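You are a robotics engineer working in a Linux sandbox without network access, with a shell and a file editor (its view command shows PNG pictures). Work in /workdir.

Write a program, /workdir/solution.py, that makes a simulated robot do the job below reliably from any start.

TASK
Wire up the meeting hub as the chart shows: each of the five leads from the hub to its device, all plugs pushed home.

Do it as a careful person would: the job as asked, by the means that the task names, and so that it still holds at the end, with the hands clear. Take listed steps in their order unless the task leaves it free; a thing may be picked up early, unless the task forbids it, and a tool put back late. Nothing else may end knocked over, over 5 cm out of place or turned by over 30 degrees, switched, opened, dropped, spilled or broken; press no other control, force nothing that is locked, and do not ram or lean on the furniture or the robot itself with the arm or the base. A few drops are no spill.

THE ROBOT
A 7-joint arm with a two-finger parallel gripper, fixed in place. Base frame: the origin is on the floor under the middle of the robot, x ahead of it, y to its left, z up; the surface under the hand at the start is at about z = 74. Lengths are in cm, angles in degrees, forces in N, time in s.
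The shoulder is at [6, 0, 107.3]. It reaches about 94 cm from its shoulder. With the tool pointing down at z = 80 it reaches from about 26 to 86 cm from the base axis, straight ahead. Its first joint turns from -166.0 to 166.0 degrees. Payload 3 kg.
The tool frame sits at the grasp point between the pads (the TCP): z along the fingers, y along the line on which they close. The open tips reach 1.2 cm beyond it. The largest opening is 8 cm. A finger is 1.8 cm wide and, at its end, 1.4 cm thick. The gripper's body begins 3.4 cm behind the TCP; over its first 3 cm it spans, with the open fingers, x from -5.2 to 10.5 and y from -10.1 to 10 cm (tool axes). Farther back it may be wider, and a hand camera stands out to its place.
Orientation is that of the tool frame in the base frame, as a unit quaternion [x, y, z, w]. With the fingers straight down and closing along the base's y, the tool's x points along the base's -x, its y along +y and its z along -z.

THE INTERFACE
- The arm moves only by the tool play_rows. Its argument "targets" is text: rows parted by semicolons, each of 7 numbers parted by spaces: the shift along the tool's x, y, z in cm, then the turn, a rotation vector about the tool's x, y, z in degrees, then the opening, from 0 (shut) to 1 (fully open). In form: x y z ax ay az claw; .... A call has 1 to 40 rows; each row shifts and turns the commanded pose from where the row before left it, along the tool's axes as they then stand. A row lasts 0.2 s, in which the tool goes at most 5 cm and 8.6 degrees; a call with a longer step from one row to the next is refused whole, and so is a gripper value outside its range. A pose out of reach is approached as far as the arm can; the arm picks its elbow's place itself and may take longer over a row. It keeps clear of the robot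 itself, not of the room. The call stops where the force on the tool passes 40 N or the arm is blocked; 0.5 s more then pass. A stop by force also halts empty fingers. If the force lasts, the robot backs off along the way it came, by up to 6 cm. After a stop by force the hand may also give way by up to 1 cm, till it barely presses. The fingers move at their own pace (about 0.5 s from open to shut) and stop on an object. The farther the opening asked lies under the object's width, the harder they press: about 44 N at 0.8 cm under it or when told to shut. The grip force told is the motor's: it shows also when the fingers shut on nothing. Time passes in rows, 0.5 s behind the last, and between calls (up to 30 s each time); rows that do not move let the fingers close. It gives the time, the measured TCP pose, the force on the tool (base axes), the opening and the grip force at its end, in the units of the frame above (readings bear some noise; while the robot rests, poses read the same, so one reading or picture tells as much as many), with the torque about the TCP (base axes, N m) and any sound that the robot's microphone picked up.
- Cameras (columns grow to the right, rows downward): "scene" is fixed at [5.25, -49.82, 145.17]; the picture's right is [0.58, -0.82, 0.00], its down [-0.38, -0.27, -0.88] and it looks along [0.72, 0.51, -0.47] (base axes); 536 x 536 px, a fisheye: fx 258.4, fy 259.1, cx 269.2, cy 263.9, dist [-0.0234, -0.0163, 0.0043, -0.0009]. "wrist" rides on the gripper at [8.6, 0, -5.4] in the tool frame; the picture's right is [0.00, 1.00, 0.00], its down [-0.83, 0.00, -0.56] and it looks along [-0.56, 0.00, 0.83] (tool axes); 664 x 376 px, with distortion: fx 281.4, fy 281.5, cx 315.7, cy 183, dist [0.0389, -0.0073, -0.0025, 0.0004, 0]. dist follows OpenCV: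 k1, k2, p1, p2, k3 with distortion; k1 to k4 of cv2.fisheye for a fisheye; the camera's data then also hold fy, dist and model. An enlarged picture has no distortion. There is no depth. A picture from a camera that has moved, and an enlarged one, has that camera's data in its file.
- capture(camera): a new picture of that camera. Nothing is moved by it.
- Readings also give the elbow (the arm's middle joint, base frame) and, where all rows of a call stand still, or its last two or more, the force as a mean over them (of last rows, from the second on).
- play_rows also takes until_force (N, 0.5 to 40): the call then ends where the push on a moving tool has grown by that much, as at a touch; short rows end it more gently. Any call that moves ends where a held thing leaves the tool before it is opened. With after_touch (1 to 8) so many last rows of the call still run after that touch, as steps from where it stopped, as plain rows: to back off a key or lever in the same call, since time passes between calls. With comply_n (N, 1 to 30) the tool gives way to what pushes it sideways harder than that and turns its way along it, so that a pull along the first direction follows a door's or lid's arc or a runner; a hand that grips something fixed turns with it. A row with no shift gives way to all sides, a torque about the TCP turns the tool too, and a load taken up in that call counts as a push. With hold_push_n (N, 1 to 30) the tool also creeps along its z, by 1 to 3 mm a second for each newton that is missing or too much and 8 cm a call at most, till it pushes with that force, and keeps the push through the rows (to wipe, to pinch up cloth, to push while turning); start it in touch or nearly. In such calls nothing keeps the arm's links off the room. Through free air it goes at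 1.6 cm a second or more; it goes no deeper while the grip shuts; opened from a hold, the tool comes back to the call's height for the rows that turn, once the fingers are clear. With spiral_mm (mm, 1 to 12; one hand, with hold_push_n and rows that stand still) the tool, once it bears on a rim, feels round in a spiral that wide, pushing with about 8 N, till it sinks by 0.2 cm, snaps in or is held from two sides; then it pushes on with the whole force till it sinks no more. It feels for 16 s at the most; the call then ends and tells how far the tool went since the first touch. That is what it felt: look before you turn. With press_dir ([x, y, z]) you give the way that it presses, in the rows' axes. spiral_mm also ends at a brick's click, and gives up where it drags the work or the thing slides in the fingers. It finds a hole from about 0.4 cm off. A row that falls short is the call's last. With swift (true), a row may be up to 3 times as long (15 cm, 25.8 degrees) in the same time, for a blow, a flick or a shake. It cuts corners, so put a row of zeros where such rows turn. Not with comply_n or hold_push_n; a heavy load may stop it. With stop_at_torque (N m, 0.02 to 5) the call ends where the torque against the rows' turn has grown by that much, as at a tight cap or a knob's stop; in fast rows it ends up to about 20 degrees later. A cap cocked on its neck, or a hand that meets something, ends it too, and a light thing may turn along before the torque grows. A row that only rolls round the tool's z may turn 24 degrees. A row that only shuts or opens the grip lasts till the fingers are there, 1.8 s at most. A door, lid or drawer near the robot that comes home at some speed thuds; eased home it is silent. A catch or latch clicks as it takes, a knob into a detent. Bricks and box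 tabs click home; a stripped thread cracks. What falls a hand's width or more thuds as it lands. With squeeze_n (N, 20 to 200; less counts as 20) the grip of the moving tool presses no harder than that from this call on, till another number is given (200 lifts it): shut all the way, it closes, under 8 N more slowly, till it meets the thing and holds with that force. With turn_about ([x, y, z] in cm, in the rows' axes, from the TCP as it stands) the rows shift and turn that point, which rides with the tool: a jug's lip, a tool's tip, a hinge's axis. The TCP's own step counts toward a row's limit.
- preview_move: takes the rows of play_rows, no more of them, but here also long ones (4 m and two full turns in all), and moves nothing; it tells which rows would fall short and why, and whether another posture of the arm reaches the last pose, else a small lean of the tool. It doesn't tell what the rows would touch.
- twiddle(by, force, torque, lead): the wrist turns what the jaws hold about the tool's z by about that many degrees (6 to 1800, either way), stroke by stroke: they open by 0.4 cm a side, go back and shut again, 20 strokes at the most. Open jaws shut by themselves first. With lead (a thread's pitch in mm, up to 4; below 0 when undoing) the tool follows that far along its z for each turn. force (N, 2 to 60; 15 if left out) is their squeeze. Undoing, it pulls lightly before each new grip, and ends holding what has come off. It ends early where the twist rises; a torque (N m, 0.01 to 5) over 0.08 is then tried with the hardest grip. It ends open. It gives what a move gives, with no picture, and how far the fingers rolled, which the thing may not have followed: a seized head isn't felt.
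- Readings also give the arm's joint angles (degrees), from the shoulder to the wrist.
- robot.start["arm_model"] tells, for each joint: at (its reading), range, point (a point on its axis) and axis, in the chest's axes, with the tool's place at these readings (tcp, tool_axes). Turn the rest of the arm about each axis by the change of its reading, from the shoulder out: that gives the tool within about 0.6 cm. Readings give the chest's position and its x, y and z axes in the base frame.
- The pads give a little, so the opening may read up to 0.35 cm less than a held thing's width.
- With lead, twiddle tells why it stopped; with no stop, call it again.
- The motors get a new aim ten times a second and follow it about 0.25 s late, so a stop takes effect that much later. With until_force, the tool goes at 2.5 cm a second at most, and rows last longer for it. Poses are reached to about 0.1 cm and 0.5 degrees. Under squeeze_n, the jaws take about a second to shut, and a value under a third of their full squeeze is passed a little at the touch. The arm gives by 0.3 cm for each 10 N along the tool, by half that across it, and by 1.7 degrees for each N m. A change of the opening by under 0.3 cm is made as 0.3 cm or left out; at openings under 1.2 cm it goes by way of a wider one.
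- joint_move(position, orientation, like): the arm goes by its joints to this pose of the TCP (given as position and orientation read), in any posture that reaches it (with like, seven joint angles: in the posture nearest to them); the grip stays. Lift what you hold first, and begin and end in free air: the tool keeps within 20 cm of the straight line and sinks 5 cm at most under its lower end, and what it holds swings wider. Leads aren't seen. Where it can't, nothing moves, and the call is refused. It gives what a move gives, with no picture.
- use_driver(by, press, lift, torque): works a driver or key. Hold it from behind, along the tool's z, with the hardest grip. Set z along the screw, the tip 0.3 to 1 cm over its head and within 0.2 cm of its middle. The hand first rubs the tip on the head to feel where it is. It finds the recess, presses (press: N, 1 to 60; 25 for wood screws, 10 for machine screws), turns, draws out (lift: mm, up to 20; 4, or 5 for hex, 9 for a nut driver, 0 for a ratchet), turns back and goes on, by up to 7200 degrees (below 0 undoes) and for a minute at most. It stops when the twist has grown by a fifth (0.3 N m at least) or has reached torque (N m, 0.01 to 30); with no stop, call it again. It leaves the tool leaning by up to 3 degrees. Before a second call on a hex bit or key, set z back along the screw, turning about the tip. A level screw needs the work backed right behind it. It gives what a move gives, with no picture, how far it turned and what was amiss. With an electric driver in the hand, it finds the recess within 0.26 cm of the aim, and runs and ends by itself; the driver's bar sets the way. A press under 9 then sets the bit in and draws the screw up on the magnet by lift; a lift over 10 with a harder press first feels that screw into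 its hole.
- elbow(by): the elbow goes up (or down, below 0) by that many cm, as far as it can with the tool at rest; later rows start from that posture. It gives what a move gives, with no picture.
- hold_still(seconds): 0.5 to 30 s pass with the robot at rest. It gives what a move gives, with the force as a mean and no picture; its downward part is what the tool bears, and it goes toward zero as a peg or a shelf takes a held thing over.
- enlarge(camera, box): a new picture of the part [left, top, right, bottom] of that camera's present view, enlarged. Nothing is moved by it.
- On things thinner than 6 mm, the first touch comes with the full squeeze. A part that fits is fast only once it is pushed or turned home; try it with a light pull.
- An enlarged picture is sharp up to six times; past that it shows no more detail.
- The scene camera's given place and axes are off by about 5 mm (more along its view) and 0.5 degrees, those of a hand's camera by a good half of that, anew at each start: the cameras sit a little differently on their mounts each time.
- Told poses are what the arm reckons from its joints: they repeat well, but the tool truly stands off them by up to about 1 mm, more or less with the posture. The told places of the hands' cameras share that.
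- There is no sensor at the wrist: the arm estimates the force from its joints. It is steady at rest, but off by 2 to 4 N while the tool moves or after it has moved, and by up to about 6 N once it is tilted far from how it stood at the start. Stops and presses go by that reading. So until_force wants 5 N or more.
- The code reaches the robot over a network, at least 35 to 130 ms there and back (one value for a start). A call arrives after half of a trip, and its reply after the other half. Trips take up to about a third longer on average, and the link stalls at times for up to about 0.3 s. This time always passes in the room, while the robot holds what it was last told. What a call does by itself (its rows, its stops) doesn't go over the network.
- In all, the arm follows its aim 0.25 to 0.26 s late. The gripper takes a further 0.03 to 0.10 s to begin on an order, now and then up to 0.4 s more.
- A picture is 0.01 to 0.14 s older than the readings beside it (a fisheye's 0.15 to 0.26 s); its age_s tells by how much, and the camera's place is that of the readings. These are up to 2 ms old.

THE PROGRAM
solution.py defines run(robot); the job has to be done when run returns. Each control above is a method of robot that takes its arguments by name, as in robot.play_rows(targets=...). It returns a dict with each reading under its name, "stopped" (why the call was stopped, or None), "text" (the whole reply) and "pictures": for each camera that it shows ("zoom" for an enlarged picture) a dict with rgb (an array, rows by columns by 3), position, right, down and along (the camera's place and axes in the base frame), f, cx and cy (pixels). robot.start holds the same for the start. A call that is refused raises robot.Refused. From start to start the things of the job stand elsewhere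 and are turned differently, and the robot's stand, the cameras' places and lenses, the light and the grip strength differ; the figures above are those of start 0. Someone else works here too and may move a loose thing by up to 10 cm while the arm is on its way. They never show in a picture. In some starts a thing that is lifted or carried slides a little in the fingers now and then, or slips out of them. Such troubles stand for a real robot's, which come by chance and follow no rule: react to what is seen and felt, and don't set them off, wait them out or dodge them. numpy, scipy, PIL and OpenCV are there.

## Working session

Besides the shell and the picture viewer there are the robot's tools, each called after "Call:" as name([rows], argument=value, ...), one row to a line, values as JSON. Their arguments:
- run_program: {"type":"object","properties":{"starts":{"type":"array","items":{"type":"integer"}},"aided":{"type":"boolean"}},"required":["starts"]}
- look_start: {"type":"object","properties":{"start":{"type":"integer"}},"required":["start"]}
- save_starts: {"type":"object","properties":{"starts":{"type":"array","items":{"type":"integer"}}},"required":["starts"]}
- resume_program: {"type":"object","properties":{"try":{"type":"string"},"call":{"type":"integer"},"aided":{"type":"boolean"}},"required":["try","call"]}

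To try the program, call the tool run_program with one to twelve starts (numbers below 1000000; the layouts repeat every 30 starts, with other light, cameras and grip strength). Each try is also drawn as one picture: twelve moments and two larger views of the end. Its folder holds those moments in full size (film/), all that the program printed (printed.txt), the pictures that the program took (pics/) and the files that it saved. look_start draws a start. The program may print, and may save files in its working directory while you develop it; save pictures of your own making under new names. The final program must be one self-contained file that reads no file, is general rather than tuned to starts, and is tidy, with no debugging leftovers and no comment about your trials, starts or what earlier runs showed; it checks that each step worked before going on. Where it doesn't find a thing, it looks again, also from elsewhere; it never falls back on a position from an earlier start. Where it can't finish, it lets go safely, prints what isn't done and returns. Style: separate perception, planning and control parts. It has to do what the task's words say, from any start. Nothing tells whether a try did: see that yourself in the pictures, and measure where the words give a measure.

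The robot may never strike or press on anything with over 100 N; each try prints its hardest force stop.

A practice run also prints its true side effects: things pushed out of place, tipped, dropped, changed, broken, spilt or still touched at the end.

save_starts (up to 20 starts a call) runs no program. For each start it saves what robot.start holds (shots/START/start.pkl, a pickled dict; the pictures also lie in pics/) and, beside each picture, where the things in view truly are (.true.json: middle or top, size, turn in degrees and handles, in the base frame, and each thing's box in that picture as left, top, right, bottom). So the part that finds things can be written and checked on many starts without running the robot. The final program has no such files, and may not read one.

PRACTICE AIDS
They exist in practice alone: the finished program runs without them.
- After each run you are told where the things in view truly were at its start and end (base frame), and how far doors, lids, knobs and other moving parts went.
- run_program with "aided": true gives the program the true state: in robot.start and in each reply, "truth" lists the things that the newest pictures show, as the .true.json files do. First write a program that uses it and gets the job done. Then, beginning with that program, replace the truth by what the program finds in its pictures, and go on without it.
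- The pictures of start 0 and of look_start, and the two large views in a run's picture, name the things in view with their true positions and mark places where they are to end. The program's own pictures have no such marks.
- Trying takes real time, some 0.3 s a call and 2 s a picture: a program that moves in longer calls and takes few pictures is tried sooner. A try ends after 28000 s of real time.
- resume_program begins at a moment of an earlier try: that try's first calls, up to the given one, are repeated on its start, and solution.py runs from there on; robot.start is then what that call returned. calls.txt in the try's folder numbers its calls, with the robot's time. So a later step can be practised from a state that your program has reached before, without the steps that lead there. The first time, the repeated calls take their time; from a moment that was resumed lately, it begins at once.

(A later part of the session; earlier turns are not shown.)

Call:
run_program(starts=[6019,6005,6002,6020,6001,6000,6014,6022,6017,6028,6012,6049])

```text
start 6019: the program ran to its end; ended at 1185 s after 735 calls; force stops 0; side effects: none; picture: runs/029_start6019/film.png
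truly, at the start (base frame, cm): green lead middle [36.5, 25.5, 74.3]; green plug middle [51.4, 23.0, 74.6], turned -121.0 degrees; green plug middle [45.8, 13.5, 74.6], turned -120.0 degrees; red lead middle [44.3, 28.4, 74.5]; red plug middle [54.7, 38.0, 74.6], turned -60.0 degrees; red plug middle [60.1, 28.5, 74.6], turned -60.0 degrees; orange lead middle [42.1, -10.7, 74.3]; orange plug middle [55.5, -3.7, 74.6], turned -84.0 degrees; orange plug middle [56.7, -14.6, 74.6], turned -84.0 degrees; white lead middle [40.3, 14.9, 74.2]; white plug middle [54.8, 17.6, 74.5], turned -102.0 degrees; white plug middle [53.0, 6.7, 74.5], turned -101.0 degrees; yellow lead middle [40.1, -29.9, 74.3]; yellow plug middle [55.2, -28.5, 74.6], turned -106.0 degrees; yellow plug middle [52.1, -39.1, 74.6], turned -106.0 degrees
truly, at the end (base frame, cm): green lead middle [45.8, 21.0, 75.1]; green plug middle [56.9, 37.5, 77.2], turned -90.0 degrees; green plug middle [56.9, 8.8, 77.2], turned -90.0 degrees; red lead middle [46.1, 7.3, 75.6]; red plug middle [56.9, 22.5, 77.2], turned -89.0 degrees; red plug middle [56.8, 4.4, 77.2], turned -89.0 degrees; orange lead middle [43.4, -9.5, 75.1]; orange plug middle [56.9, 0.0, 77.2], turned -90.0 degrees; orange plug middle [56.9, -19.5, 77.2], turned -90.0 degrees; white lead middle [47.5, -13.3, 76.0]; white plug middle [56.6, -4.4, 77.2], turned -89.0 degrees; white plug middle [56.6, -30.0, 77.2], turned -90.0 degrees; yellow lead middle [45.3, -24.8, 75.3]; yellow plug middle [56.8, -8.8, 77.2], turned -89.0 degrees; yellow plug middle [56.8, -41.2, 77.2], turned -91.0 degrees; sticky note pad middle [78.2, -39.0, 74.5], turned -86.0 degrees
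All ten plugs are home.

start 6005: the program ran to its end; ended at 932 s after 565 calls; force stops 0; side effects: none; picture: runs/029_start6005/film.png
truly, at the start (base frame, cm): green lead middle [44.6, 39.6, 74.4]; green plug middle [59.8, 42.8, 74.6], turned -96.0 degrees; green plug middle [57.3, 32.2, 74.6], turned -98.0 degrees; red lead middle [31.3, 46.5, 74.0]; red plug middle [42.5, 56.3, 74.6], turned -69.0 degrees; red plug middle [46.6, 46.1, 74.6], turned -72.0 degrees; orange lead middle [41.2, 0.1, 74.3]; orange plug middle [51.3, 11.4, 74.6], turned -63.0 degrees; orange plug middle [56.3, 1.6, 74.6], turned -63.0 degrees; white lead middle [40.2, 28.6, 74.3]; white plug middle [54.2, 27.9, 74.5], turned -120.0 degrees; white plug middle [51.1, 17.3, 74.5], turned -114.0 degrees; yellow lead middle [38.4, -16.1, 74.3]; yellow plug middle [51.4, -8.4, 74.6], turned -81.0 degrees; yellow plug middle [53.1, -19.2, 74.6], turned -81.0 degrees
truly, at the end (base frame, cm): green lead middle [49.6, 43.1, 75.3]; green plug middle [61.9, 57.5, 77.2], turned -90.0 degrees; green plug middle [61.9, 28.8, 77.2], turned -90.0 degrees; red lead middle [48.2, 33.2, 75.3]; red plug middle [61.9, 42.5, 77.2], turned -90.0 degrees; red plug middle [61.9, 24.4, 77.2], turned -90.0 degrees; orange lead middle [48.4, 9.3, 75.1]; orange plug middle [61.9, 20.0, 77.2], turned -90.0 degrees; orange plug middle [61.8, 0.5, 77.2], turned -90.0 degrees; white lead middle [49.6, 5.3, 75.3]; white plug middle [61.5, 15.7, 77.2], turned -93.0 degrees; white plug middle [61.6, -10.0, 77.2], turned -91.0 degrees; yellow lead middle [50.2, -5.1, 75.5]; yellow plug middle [61.8, 11.2, 77.2], turned -90.0 degrees; yellow plug middle [61.8, -21.2, 77.2],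 turned -90.0 degrees; sticky note pad middle [83.2, -19.0, 74.5], turned -86.0 degrees
All ten plugs are home.

start 6002: the program ran to its end; ended at 943 s after 621 calls; force stops 0; side effects: none; picture: runs/029_start6002/film.png
truly, at the start (base frame, cm): green lead middle [49.0, 11.5, 74.3]; green plug middle [63.0, 17.4, 74.6], turned -88.0 degrees; green plug middle [63.2, 6.4, 74.6], turned -89.0 degrees; red lead middle [43.0, 32.9, 74.3]; red plug middle [58.1, 31.7, 74.6], turned -116.0 degrees; red plug middle [53.3, 21.8, 74.6], turned -117.0 degrees; orange lead middle [37.0, -7.5, 74.1]; orange plug middle [48.7, 2.1, 74.6], turned -72.0 degrees; orange plug middle [52.1, -8.4, 74.6], turned -72.0 degrees; white lead middle [51.6, 17.9, 74.2]; white plug middle [66.1, 21.2, 74.5], turned -99.0 degrees; white plug middle [64.4, 10.4, 74.5], turned -99.0 degrees; yellow lead middle [44.3, -29.2, 74.3]; yellow plug middle [57.7, -22.3, 74.6], turned -84.0 degrees; yellow plug middle [58.8, -33.3, 74.6], turned -84.0 degrees
truly, at the end (base frame, cm): green lead middle [54.5, 27.9, 75.4]; green plug middle [66.9, 13.8, 77.2], turned -90.0 degrees; red lead middle [53.2, 18.6, 75.2]; red plug middle [66.8, 9.4, 77.2], turned -90.0 degrees; orange lead middle [53.3, -4.9, 75.3]; orange plug middle [66.9, 5.0, 77.2], turned -90.0 degrees; orange plug middle [66.9, -14.5, 77.2], turned -90.0 degrees; white lead middle [54.0, -11.9, 75.5]; white plug middle [66.6, 0.6, 77.2], turned -90.0 degrees; white plug middle [66.6, -25.0, 77.2], turned -91.0 degrees; yellow lead middle [55.2, -20.0, 75.3]; yellow plug middle [66.8, -3.8, 77.2], turned -90.0 degrees; yellow plug middle [66.8, -36.2, 77.2], turned -90.0 degrees; sticky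 note pad middle [88.2, -34.0, 74.5], turned -86.0 degrees; sticky note pad middle [88.2, -45.0, 74.5], turned -97.0 degrees; sticky note pad middle [98.2, -34.0, 74.5], turned -93.0 degrees
All ten plugs are home.

start 6020: the program ran to its end; ended at 846 s after 566 calls; force stops 0; side effects: none; picture: runs/029_start6020/film.png
truly, at the start (base frame, cm): green lead middle [15.3, 37.1, 74.1]; red lead middle [14.1, 51.3, 74.4]; orange lead middle [42.6, 26.6, 74.3]; orange plug middle [44.3, 41.7, 74.6], turned -27.0 degrees; orange plug middle [54.0, 36.6, 74.6], turned -27.0 degrees; white lead middle [23.0, 44.4, 74.3]; white plug middle [35.1, 53.1, 74.5], turned -75.0 degrees; white plug middle [37.9, 42.5, 74.5], turned -73.0 degrees; yellow lead middle [66.0, 20.5, 74.3]; yellow plug middle [79.3, 27.7, 74.6], turned -40.0 degrees
truly, at the end (base frame, cm): green lead middle [16.9, 60.7, 75.5]; red lead middle [20.2, 55.6, 75.3]; orange lead middle [39.5, 36.5, 75.3]; orange plug middle [53.9, 40.5, 77.2], turned -45.0 degrees; white lead middle [42.8, 33.5, 75.4]; white plug middle [43.1, 51.0, 77.1], turned -44.0 degrees; white plug middle [61.3, 33.0, 77.2], turned -45.0 degrees; yellow lead middle [49.7, 28.3, 75.6]; yellow plug middle [46.4, 48.1, 77.2], turned -45.0 degrees; yellow plug middle [69.3, 25.2, 77.2], turned -45.0 degrees; sticky note pad middle [82.9, 41.9, 74.5], turned -41.0 degrees; sticky note pad middle [90.7, 34.1, 74.5], turned -52.0 degrees; sticky note pad middle [89.9, 48.9, 74.5], turned -48.0 degrees; sticky note pad middle [97.7, 41.2, 74.5], turned -39.0 degrees
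All ten plugs are home.

start 6001: the program ran to its end; ended at 786 s after 533 calls; force stops 0; side effects: none; picture: runs/029_start6001/film.png
truly, at the start (base frame, cm): green lead middle [50.5, 31.9, 74.3]; green plug middle [65.4, 29.0, 74.6], turned -122.0 degrees; green plug middle [59.6, 19.7, 74.6], turned -122.0 degrees; red lead middle [42.3, 40.6, 74.3]; red plug middle [57.1, 44.1, 74.6], turned -98.0 degrees; red plug middle [55.5, 33.2, 74.6], turned -98.0 degrees; orange lead middle [44.2, -14.6, 74.3]; orange plug middle [56.4, -5.6, 74.6], turned -75.0 degrees; orange plug middle [59.3, -16.2, 74.6], turned -75.0 degrees; white lead middle [50.4, 11.4, 74.2]; white plug middle [65.3, 10.7, 74.5], turned -114.0 degrees; white plug middle [60.8, 0.7, 74.5], turned -114.0 degrees; yellow lead middle [43.7, -18.3, 74.4]; yellow plug middle [57.2, -11.4, 74.6], turned -85.0 degrees; yellow plug middle [58.2, -22.4, 74.6], turned -85.0 degrees
truly, at the end (base frame, cm): green lead middle [54.7, 26.9, 75.4]; green plug middle [66.9, 42.5, 77.2], turned -90.0 degrees; green plug middle [66.9, 13.8, 77.2], turned -90.0 degrees; red lead middle [53.9, 21.3, 75.4]; red plug middle [66.9, 27.5, 77.2], turned -90.0 degrees; red plug middle [66.9, 9.4, 77.2], turned -91.0 degrees; orange lead middle [53.6, -5.9, 75.1]; orange plug middle [66.9, 5.0, 77.2], turned -90.0 degrees; orange plug middle [66.9, -14.5, 77.2], turned -90.0 degrees; white lead middle [54.1, -11.9, 75.4]; white plug middle [66.6, 0.6, 77.2], turned -90.0 degrees; white plug middle [66.6, -25.0, 77.2], turned -91.0 degrees; yellow lead middle [55.2, -20.2, 75.4]; yellow plug middle [66.8, -3.8, 77.2], turned -90.0 degrees; yellow plug middle [66.8, -36.2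, 77.2], turned -90.0 degrees; sticky note pad middle [88.2, -34.0, 74.5], turned -86.0 degrees
All ten plugs are home.

start 6000: the program ran to its end; ended at 953 s after 608 calls; force stops 0; side effects: none; picture: runs/029_start6000/film.png
truly, at the start (base frame, cm): green lead middle [42.4, 36.7, 74.3]; green plug middle [56.7, 42.0, 74.6], turned -91.0 degrees; green plug middle [56.4, 31.0, 74.6], turned -91.0 degrees; red lead middle [47.8, 48.8, 74.3]; orange lead middle [37.2, 14.2, 74.3]; orange plug middle [51.0, 20.3, 74.6], turned -88.0 degrees; orange plug middle [51.5, 9.3, 74.6], turned -88.0 degrees; white lead middle [43.9, 29.2, 74.2]; white plug middle [56.8, 36.8, 74.5], turned -81.0 degrees; white plug middle [58.4, 25.9, 74.5], turned -81.0 degrees; yellow lead middle [36.8, -6.7, 74.3]; yellow plug middle [49.9, 0.9, 74.6], turned -81.0 degrees; yellow plug middle [51.6, -9.9, 74.6], turned -81.0 degrees
truly, at the end (base frame, cm): green lead middle [49.5, 42.9, 75.3]; red lead middle [48.2, 33.7, 75.4]; orange lead middle [48.3, 11.0, 75.3]; orange plug middle [61.9, 0.5, 77.2], turned -92.0 degrees; white lead middle [49.0, 2.4, 75.4]; white plug middle [61.7, 15.6, 77.2], turned -90.0 degrees; white plug middle [61.6, -10.0, 77.2], turned -90.0 degrees; yellow lead middle [50.2, -5.1, 75.3]; yellow plug middle [61.8, 11.1, 77.2], turned -90.0 degrees; yellow plug middle [61.8, -21.2, 77.2], turned -90.0 degrees; sticky note pad middle [83.2, -19.0, 74.5], turned -86.0 degrees; sticky note pad middle [83.2, -30.0, 74.5], turned -97.0 degrees; sticky note pad middle [93.2, -19.0, 74.5], turned -93.0 degrees; sticky note pad middle [93.2, -30.0, 74.5], turned -84.0 degrees
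All ten plugs are home.

start 6014: the program ran to its end; ended at 784 s after 543 calls; force stops 0; side effects: none; picture: runs/029_start6014/film.png
truly, at the start (base frame, cm): green lead middle [22.6, 47.8, 74.3]; green plug middle [28.6, 61.7, 74.6], turned -45.0 degrees; green plug middle [36.4, 53.9, 74.6], turned -45.0 degrees; red lead middle [-2.5, 59.2, 74.2]; orange lead middle [45.5, 32.2, 74.3]; orange plug middle [50.8, 46.4, 74.6], turned -44.0 degrees; orange plug middle [59.0, 39.0, 74.6], turned -42.0 degrees; white lead middle [32.0, 38.0, 74.3]; white plug middle [42.5, 48.6, 74.5], turned -67.0 degrees; white plug middle [47.1, 38.0, 74.5], turned -68.0 degrees; yellow lead middle [50.0, 13.1, 74.3]; yellow plug middle [55.8, 27.0, 74.6], turned -44.0 degrees; yellow plug middle [63.7, 19.4, 74.6], turned -44.0 degrees
truly, at the end (base frame, cm): green lead middle [15.2, 61.8, 75.4]; red lead middle [20.7, 54.7, 75.3]; orange lead middle [41.9, 36.4, 75.4]; orange plug middle [54.0, 40.5, 77.2], turned -45.0 degrees; white lead middle [43.6, 32.9, 75.1]; white plug middle [43.1, 51.1, 77.2], turned -45.0 degrees; white plug middle [61.3, 33.0, 77.2], turned -46.0 degrees; yellow lead middle [48.9, 29.4, 75.5]; yellow plug middle [46.4, 48.1, 77.2], turned -45.0 degrees; yellow plug middle [69.3, 25.2, 77.2], turned -47.0 degrees; sticky note pad middle [82.9, 41.9, 74.5], turned -41.0 degrees; sticky note pad middle [90.6, 34.1, 74.5], turned -52.0 degrees; sticky note pad middle [89.9, 48.9, 74.5], turned -48.0 degrees; sticky note pad middle [97.7, 41.2, 74.5], turned -39.0 degrees
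All ten plugs are home.

start 6022: the program ran to its end; ended at 898 s after 600 calls; force stops 0; side effects: none; picture: runs/029_start6022/film.png
truly, at the start (base frame, cm): green lead middle [10.6, 51.8, 74.3]; green plug middle [16.7, 65.6, 74.6], turned -45.0 degrees; green plug middle [24.5, 57.9, 74.6], turned -45.0 degrees; red lead middle [7.7, 58.8, 74.3]; red plug middle [22.5, 62.2, 74.6], turned -56.0 degrees; orange lead middle [47.2, 31.3, 74.3]; orange plug middle [50.1, 44.7, 74.6], turned -28.0 degrees; orange plug middle [59.9, 39.6, 74.6], turned -28.0 degrees; white lead middle [28.1, 36.3, 74.2]; white plug middle [29.0, 51.2, 74.5], turned -25.0 degrees; white plug middle [38.9, 46.5, 74.5], turned -25.0 degrees; yellow lead middle [31.4, 12.6, 74.0]; yellow plug middle [39.1, 25.5, 74.6], turned -52.0 degrees; yellow plug middle [45.9, 16.7, 74.6], turned -52.0 degrees
truly, at the end (base frame, cm): green lead middle [11.6, 58.3, 75.3]; green plug middle [30.4, 57.1, 77.2], turned -45.0 degrees; red lead middle [17.7, 50.6, 75.2]; red plug middle [20.8, 66.7, 77.2], turned -45.0 degrees; red plug middle [33.6, 54.0, 77.2], turned -45.0 degrees; orange lead middle [33.9, 36.6, 75.3]; orange plug middle [36.7, 50.8, 77.2], turned -45.0 degrees; orange plug middle [50.5, 37.1, 77.2], turned -45.0 degrees; white lead middle [39.7, 29.5, 75.2]; white plug middle [39.6, 47.5, 77.2], turned -43.0 degrees; white plug middle [57.7, 29.5, 77.1], turned -46.0 degrees; yellow lead middle [46.6, 24.6, 75.5]; yellow plug middle [42.9, 44.6, 77.2], turned -45.0 degrees; yellow plug middle [65.8, 21.7, 77.2], turned -46.0 degrees; sticky note pad middle [79.3, 38.3, 74.5], turned -41.0 degrees; sticky note pad middle [87.1, 30.6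, 74.5], turned -52.0 degrees
All ten plugs are home.

start 6017: the program ran to its end; ended at 764 s after 534 calls; force stops 0; side effects: none; picture: runs/029_start6017/film.png
truly, at the start (base frame, cm): green lead middle [16.7, 61.8, 74.3]; green plug middle [21.5, 76.1, 74.6], turned -40.0 degrees; green plug middle [30.0, 69.1, 74.6], turned -40.0 degrees; red lead middle [-4.1, 48.6, 74.0]; red plug middle [-2.8, 63.7, 74.6], turned -26.0 degrees; red plug middle [7.0, 58.8, 74.6], turned -26.0 degrees; orange lead middle [32.9, 24.7, 74.3]; orange plug middle [39.0, 38.6, 74.6], turned -44.0 degrees; orange plug middle [46.9, 30.9, 74.6], turned -44.0 degrees; white lead middle [23.5, 33.6, 74.2]; white plug middle [26.5, 48.2, 74.5], turned -33.0 degrees; white plug middle [35.7, 42.2, 74.5], turned -33.0 degrees; yellow lead middle [33.8, 16.8, 74.3]; yellow plug middle [40.6, 30.2, 74.6], turned -48.0 degrees; yellow plug middle [47.9, 22.0, 74.6], turned -48.0 degrees
truly, at the end (base frame, cm): green lead middle [11.4, 58.5, 75.3]; green plug middle [30.5, 57.1, 77.2], turned -45.0 degrees; red lead middle [17.6, 50.6, 75.4]; red plug middle [20.8, 66.7, 77.2], turned -45.0 degrees; red plug middle [33.6, 54.0, 77.2], turned -45.0 degrees; orange lead middle [35.7, 33.2, 75.3]; orange plug middle [36.7, 50.8, 77.2], turned -45.0 degrees; orange plug middle [50.5, 37.1, 77.2], turned -45.0 degrees; white lead middle [39.0, 30.4, 75.5]; white plug middle [39.6, 47.6, 77.2], turned -45.0 degrees; white plug middle [57.7, 29.5, 77.2], turned -46.0 degrees; yellow lead middle [46.2, 24.9, 75.2]; yellow plug middle [42.9, 44.6, 77.2], turned -45.0 degrees; yellow plug middle [65.8, 21.7, 77.2], turned -45.0 degrees; sticky note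 pad middle [79.3, 38.3, 74.5], turned -41.0 degrees; sticky note pad middle [87.1, 30.6, 74.5], turned -52.0 degrees
All ten plugs are home.

start 6028: the program ran to its end; ended at 862 s after 574 calls; force stops 0; side effects: none; picture: runs/029_start6028/film.png
truly, at the start (base frame, cm): green lead middle [57.3, 27.5, 74.3]; green plug middle [71.5, 32.7, 74.6], turned -91.0 degrees; green plug middle [71.3, 21.7, 74.6], turned -91.0 degrees; red lead middle [39.0, 34.0, 74.2]; red plug middle [51.5, 42.7, 74.6], turned -76.0 degrees; red plug middle [54.0, 32.0, 74.6], turned -77.0 degrees; orange lead middle [49.8, -12.3, 74.5]; orange plug middle [62.3, -3.5, 74.6], turned -75.0 degrees; orange plug middle [64.7, -14.2, 74.6], turned -78.0 degrees; white lead middle [46.9, 7.9, 74.2]; white plug middle [61.1, 12.5, 74.5], turned -94.0 degrees; white plug middle [60.3, 1.5, 74.5], turned -94.0 degrees; yellow lead middle [42.2, -11.4, 74.3]; yellow plug middle [57.4, -11.3, 74.6], turned -113.0 degrees; yellow plug middle [53.1, -21.8, 74.7], turned -116.0 degrees
truly, at the end (base frame, cm): green lead middle [54.5, 27.7, 75.3]; green plug middle [66.9, 42.5, 77.2], turned -90.0 degrees; green plug middle [66.9, 13.8, 77.2], turned -90.0 degrees; red lead middle [53.2, 18.3, 75.4]; red plug middle [66.9, 27.5, 77.2], turned -90.0 degrees; red plug middle [66.9, 9.4, 77.2], turned -90.0 degrees; orange lead middle [53.9, -7.2, 75.1]; orange plug middle [66.9, 5.0, 77.2], turned -90.0 degrees; orange plug middle [66.9, -14.5, 77.2], turned -90.0 degrees; white lead middle [54.0, -12.5, 75.3]; white plug middle [66.6, 0.5, 77.2], turned -89.0 degrees; white plug middle [66.6, -25.0, 77.2], turned -91.0 degrees; yellow lead middle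 [55.4, -19.7, 75.3]; yellow plug middle [66.8, -3.9, 77.2], turned -90.0 degrees; yellow plug middle [66.8, -36.3, 77.2], turned -88.0 degrees; sticky note pad middle [88.2, -34.0, 74.5], turned -86.0 degrees
All ten plugs are home.

start 6012: the program ran to its end; ended at 818 s after 528 calls; force stops 0; side effects: none; picture: runs/029_start6012/film.png
truly, at the start (base frame, cm): green lead middle [16.0, 56.6, 74.3]; green plug middle [29.2, 64.2, 74.6], turned -81.0 degrees; green plug middle [30.8, 53.3, 74.6], turned -81.0 degrees; red lead middle [5.4, 71.6, 74.3]; red plug middle [16.7, 81.8, 74.6], turned -69.0 degrees; red plug middle [20.6, 71.5, 74.6], turned -69.0 degrees; orange lead middle [38.4, 34.8, 74.3]; orange plug middle [43.4, 49.0, 74.6], turned -44.0 degrees; orange plug middle [51.8, 41.9, 74.6], turned -41.0 degrees; white lead middle [31.3, 42.1, 74.3]; white plug middle [40.3, 54.6, 74.5], turned -55.0 degrees; white plug middle [45.6, 44.4, 74.5], turned -54.0 degrees; yellow lead middle [51.9, 21.6, 74.3]; yellow plug middle [65.1, 28.9, 74.6], turned -82.0 degrees; yellow plug middle [66.6, 18.0, 74.6], turned -82.0 degrees
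truly, at the end (base frame, cm): green lead middle [23.0, 61.3, 75.3]; red lead middle [26.1, 60.1, 75.4]; orange lead middle [44.8, 37.7, 75.2]; orange plug middle [61.1, 40.6, 77.2], turned -45.0 degrees; white lead middle [50.1, 33.3, 75.6]; white plug middle [50.2, 51.0, 77.2], turned -44.0 degrees; white plug middle [68.3, 33.0, 77.2], turned -46.0 degrees; yellow lead middle [56.8, 28.4, 75.4]; yellow plug middle [53.5, 48.1, 77.2], turned -45.0 degrees; yellow plug middle [76.4, 25.2, 77.2], turned -45.0 degrees; sticky note pad middle [89.9, 41.9, 74.5], turned -41.0 degrees; sticky note pad middle [97.7, 34.1, 74.5], turned -52.0 degrees; sticky note pad middle [97.0, 48.9, 74.5], turned -48.0 degrees; sticky note pad middle [104.8, 41.2, 74.5], turned -39.0 degrees
All ten plugs are home.

start 6049: the program ran to its end; ended at 970 s after 622 calls; force stops 0; side effects: none; picture: runs/029_start6049/film.png
truly, at the start (base frame, cm): green lead middle [36.5, 25.5, 74.3]; green plug middle [51.4, 22.9, 74.6], turned -121.0 degrees; green plug middle [45.8, 13.4, 74.6], turned -120.0 degrees; red lead middle [44.3, 28.4, 74.5]; red plug middle [54.7, 38.0, 74.6], turned -60.0 degrees; red plug middle [60.2, 28.5, 74.6], turned -60.0 degrees; orange lead middle [42.1, -10.8, 74.3]; orange plug middle [55.5, -3.7, 74.6], turned -84.0 degrees; orange plug middle [56.7, -14.7, 74.6], turned -84.0 degrees; white lead middle [40.3, 14.9, 74.2]; white plug middle [54.8, 17.6, 74.5], turned -102.0 degrees; white plug middle [53.0, 6.7, 74.5], turned -101.0 degrees; yellow lead middle [40.1, -29.9, 74.3]; yellow plug middle [55.2, -28.6, 74.6], turned -106.0 degrees; yellow plug middle [52.1, -39.1, 74.6], turned -106.0 degrees; wiring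 chart middle [83.3, -6.8, 87.3], turned -92.0 degrees
truly, at the end (base frame, cm): green lead middle [44.4, 23.3, 75.3]; red lead middle [43.5, 14.8, 75.1]; orange lead middle [43.3, -9.5, 75.2]; orange plug middle [56.8, -19.5, 77.2], turned -90.0 degrees; white lead middle [44.1, -17.5, 75.4]; white plug middle [56.6, -4.4, 77.2], turned -90.0 degrees; white plug middle [56.6, -30.0, 77.2], turned -90.0 degrees; yellow lead middle [45.1, -25.1, 75.4]; yellow plug middle [56.8, -8.9, 77.2], turned -88.0 degrees; yellow plug middle [56.8, -41.2, 77.2], turned -90.0 degrees; sticky note pad middle [78.2, -39.0, 74.5], turned -86.0 degrees; sticky note pad middle [78.2, -50.0, 74.5], turned -97.0 degrees; sticky note pad middle [88.2, -39.0, 74.5], turned -93.0 degrees; sticky note pad middle [88.2, -50.0, 74.5], turned -84.0 degrees
All ten plugs are home.
```

```bash
cd /workdir/dev; python summ.py 029; grep -h "level" ../runs/029_*/notes.txt; cat last.py
```

```text
029_start6000 76:yD+ 114:oH+ 152:wD+ 193:gH~move 225:wH+ 261:gH+ 302:rH?~drag 331:rH+ 366:yH+ 403:oD+ 444:rD+ 486:gD~drag 511:gD <527 the plug is not seen to sit straight in the fingers> 553:gD+ wall 1336 cpu 64 | seated 10 x 0.06..0.12 sh 0.83 fit 0.37
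029_start6001 73:yD+ 114:wD+ 154:wH~drag 182:wH+ 221:gH+ 258:yH~move 285:oD+ 326:oH+ 362:yH+ 402:gD+ 445:rH+ 483:rD+ wall 1148 cpu 43 | seated 10 x 0.06..0.13 sh 0.86 fit 0.53
029_start6002 74:yH+ 113:yD+ 152:gD+ 193:oD+ 230:rD+ 271:oH+ 308:wD~drag 336:rH+ 373:wD~drag 397:wD+ 444:gH~move 475:wH~drag 503:wH~move 531:wH+ 570:gH+ wall 1425 cpu 52 | seated 10 x -0.02..0.13 sh 0.78 fit 0.52
029_start6005 76:yD+ 112:oD+ 154:yH~move 181:wD+ 222:oH+ 261:wH+~spiral 303:rH+ 342:gD+ 385:rD+ 425:gH~drag <435 the cord could not be drawn all the way> 452:gH+ 488:yH~drag 512:yH+ wall 1402 cpu 73 | seated 10 x 0.04..0.21 sh 0.78 fit 0.43
029_start6012 73:oH+ 110:oD+ 152:yD+ 191:yH~move 222:wD+ 259:wH+~spiral 298:yH+ 337:rH+ 377:rD~drag 402:rD+ 442:gD+ 481:gH+ wall 1148 cpu 44 | seated 10 x -0.06..0.16 sh 0.86 fit 0.55
029_start6014 76:wH+ 121:yD+ 160:yH+ 197:wD+ 239:oH?~drag 266:oD?~drag 293:oD+ 331:gH+ 372:rH+ 410:rD+ 450:gD+ 491:oH+ wall 1164 cpu 44 | seated 10 x 0.04..0.13 sh 0.84 fit 0.46
029_start6017 73:gH?~drag 99:yD+ 135:wD+ 174:wH+ 212:oH+ 249:yH+ 286:oD+ 327:rH+ 365:gD?~drag 394:gD+ 439:rD+ 480:gH+ wall 1119 cpu 42 | seated 10 x 0.10..0.16 sh 0.88 fit 0.53
029_start6019 <20 refused> 84:rH?~drag 110:yH+ 152:oH+ 192:yD+ 235:oD?~drag 262:oD+ 299:rH+ 340:rD+ 384:gD~drag 413:gD+ 457:gH~move 484:wD~move <491 the fingers came down on something> 508:wD~drag 537:wH~drag 564:wH+ 602:gH <616 the plug is not seen to sit straight in the fingers> 639:gH+ 682:wD+ wall 1656 cpu 97 | seated 10 x -0.04..0.12 sh 0.89 fit 0.37
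029_start6020 75:yD?~drag 104:yH?~drag 133:yD+ 176:gH+ 213:gD+ 249:oD+ 291:wD+ 331:wH+ 373:oH+ 412:yH+ 451:rH+~spiral 492:rD <499 stopped in row 9: F changed by a> 516:rD+ wall 1161 cpu 47 | seated 10 x -0.01..0.13 sh 0.80 fit 0.42
029_start6022 73:oH?~drag 99:gD+ 142:wD+ 182:wH+ 221:oD?~drag 247:gH+ 288:rH+ 334:rD?~drag 362:rD+ 403:oH+ 443:yD+ 481:yH+ 519:oD~drag 546:oD+ wall 1256 cpu 53 | seated 10 x 0.09..0.18 sh 0.86 fit 0.42
029_start6028 75:wD+ 113:wH+ 153:oH+ 194:yH+ 230:gH?~drag 258:gD?~drag 286:rH+ 324:rD+ 363:gH+ 404:gD+ 448:oD+ 491:yD~drag 516:yD+~spiral wall 1290 cpu 44 | seated 10 x 0.07..0.20 sh 0.88 fit 0.52
029_start6049 82:rH?~drag 108:yH+ 150:oH+ 190:yD+ 233:oD?~drag 260:oD+~spiral 300:rH+ 343:rD+ 387:gD~drag 416:gD+ 459:wD+ 502:gH~move 530:wH+ 570:gH+ wall 1444 cpu 87 | seated 10 x -0.11..0.17 sh 0.78 fit 0.45
[563 901s] level [-0.   -0.04  0.59] [ 1.4  1.2 -0.1] -0.06
[649 1054s] level [-0.11  0.04  0.1 ] [-0.1 -2.2 -0.1] -0.07
# all survey maps of a run: last.py start first last
from lib import *
ims=[];names=[]
r=Run(sys.argv[1]); sc=float(sys.argv[4]) if len(sys.argv)>4 else 0.55
for l in [l for l in r.notes if ' END ' in l][int(sys.argv[2]):int(sys.argv[3])]:
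    c=int(l[1:].split()[0]); t=r.table(c); im=np.ascontiguousarray(draw_map(t)); p = np.array(nums(l.split('[')[2])[:3])
    cv2.circle(im, tuple(map(int,map_px(t,p))), 30, (255,0,255), 2)
    ims.append(cv2.resize(im,None,fx=sc,fy=sc,interpolation=cv2.INTER_AREA)); names.append('%d'%c)
mont(ims,'/workdir/tmp/m.png',2,names)
```

View /workdir/runs/029_start6019/film.png

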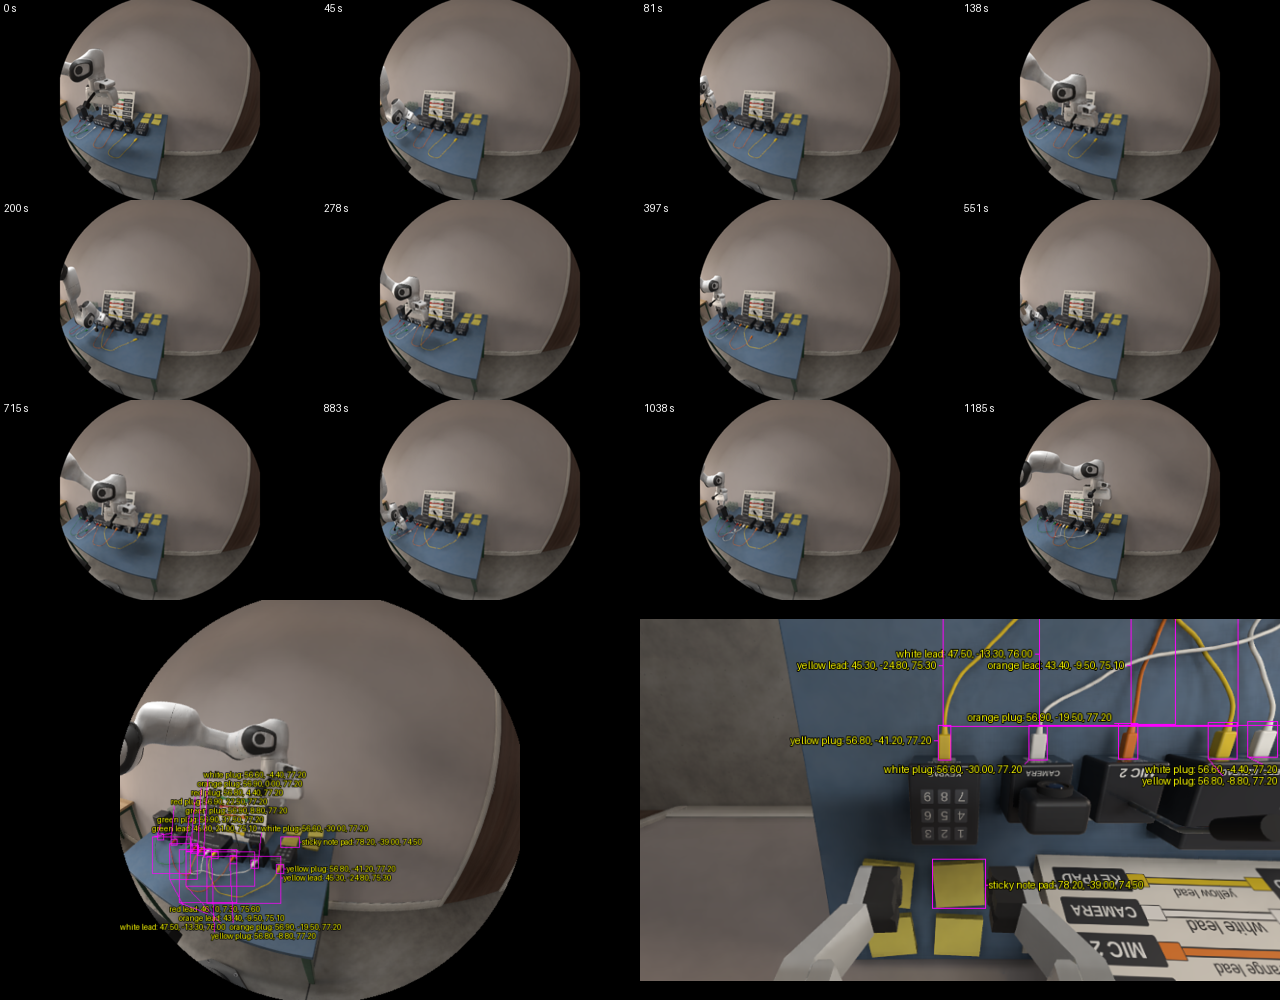

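```bash
cd /workdir; cp -r src tmp/src_v22; python dev/final.py; python -m py_compile solution.py; rm -rf __pycache__; cp solution.py tmp/final_v22.py; diff tmp/final_v21.py solution.py; grep -n -E "open\(|note\(|pickle|truth|import os" solution.py
```

```text
2073 lines
1568a1569
>         self.askew = set()              # sockets whose plug has sat askew in the fingers
1761a1763,1770
>     def take_levelled(self, grasp, kind):
>         """Take a plug that a bent cord may tip up: hold it lightly with the fingers off the table,
>         and press it flat before they close hard."""
>         arm, gap = self.arm, 0.53 * kind.height
>         self.take(replace(grasp, pose=grasp.pose.shifted(gap * Z), gap=gap), kind.width, squeeze=20)
>         arm.play([arm.aim.shifted(-(gap + 0.6) * Z)], step=0.08, until_force=14)
>         arm.play([at_height(arm.aim, arm.pose.at[2])], rest=3, squeeze_n=200)
> 
1765c1774,1777
<         self.take(grasp, end.socket.kind.width)
---
>         if end.socket in self.askew and not grasp.gap:
>             self.take_levelled(grasp, end.socket.kind)
>         else:
>             self.take(grasp, end.socket.kind.width)
1818,1821c1830,1832
<         if found is None:
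<             raise Trouble("the plug is not seen as it should sit in the fingers")
<         if abs(lean_for(found) - self.holding.hold.lean) > 10:
<             raise Trouble("the plug sits askew in the fingers")
---
>         if found is None or abs(lean_for(found) - self.holding.hold.lean) > 10:
>             self.askew.add(socket)
>             raise Trouble("the plug is not seen to sit straight in the fingers")
1885a1897
>         self.askew.add(socket)
1890c1902,1905
<         self.take(seated_grasp(socket, gap), socket.kind.width)
---
>         socket.filled, grasp = False, seated_grasp(socket, gap)
>         self.doubtful.add(socket)
>         self.arm.travel(upright(grasp.pose))
>         self.take(grasp, socket.kind.width)
```

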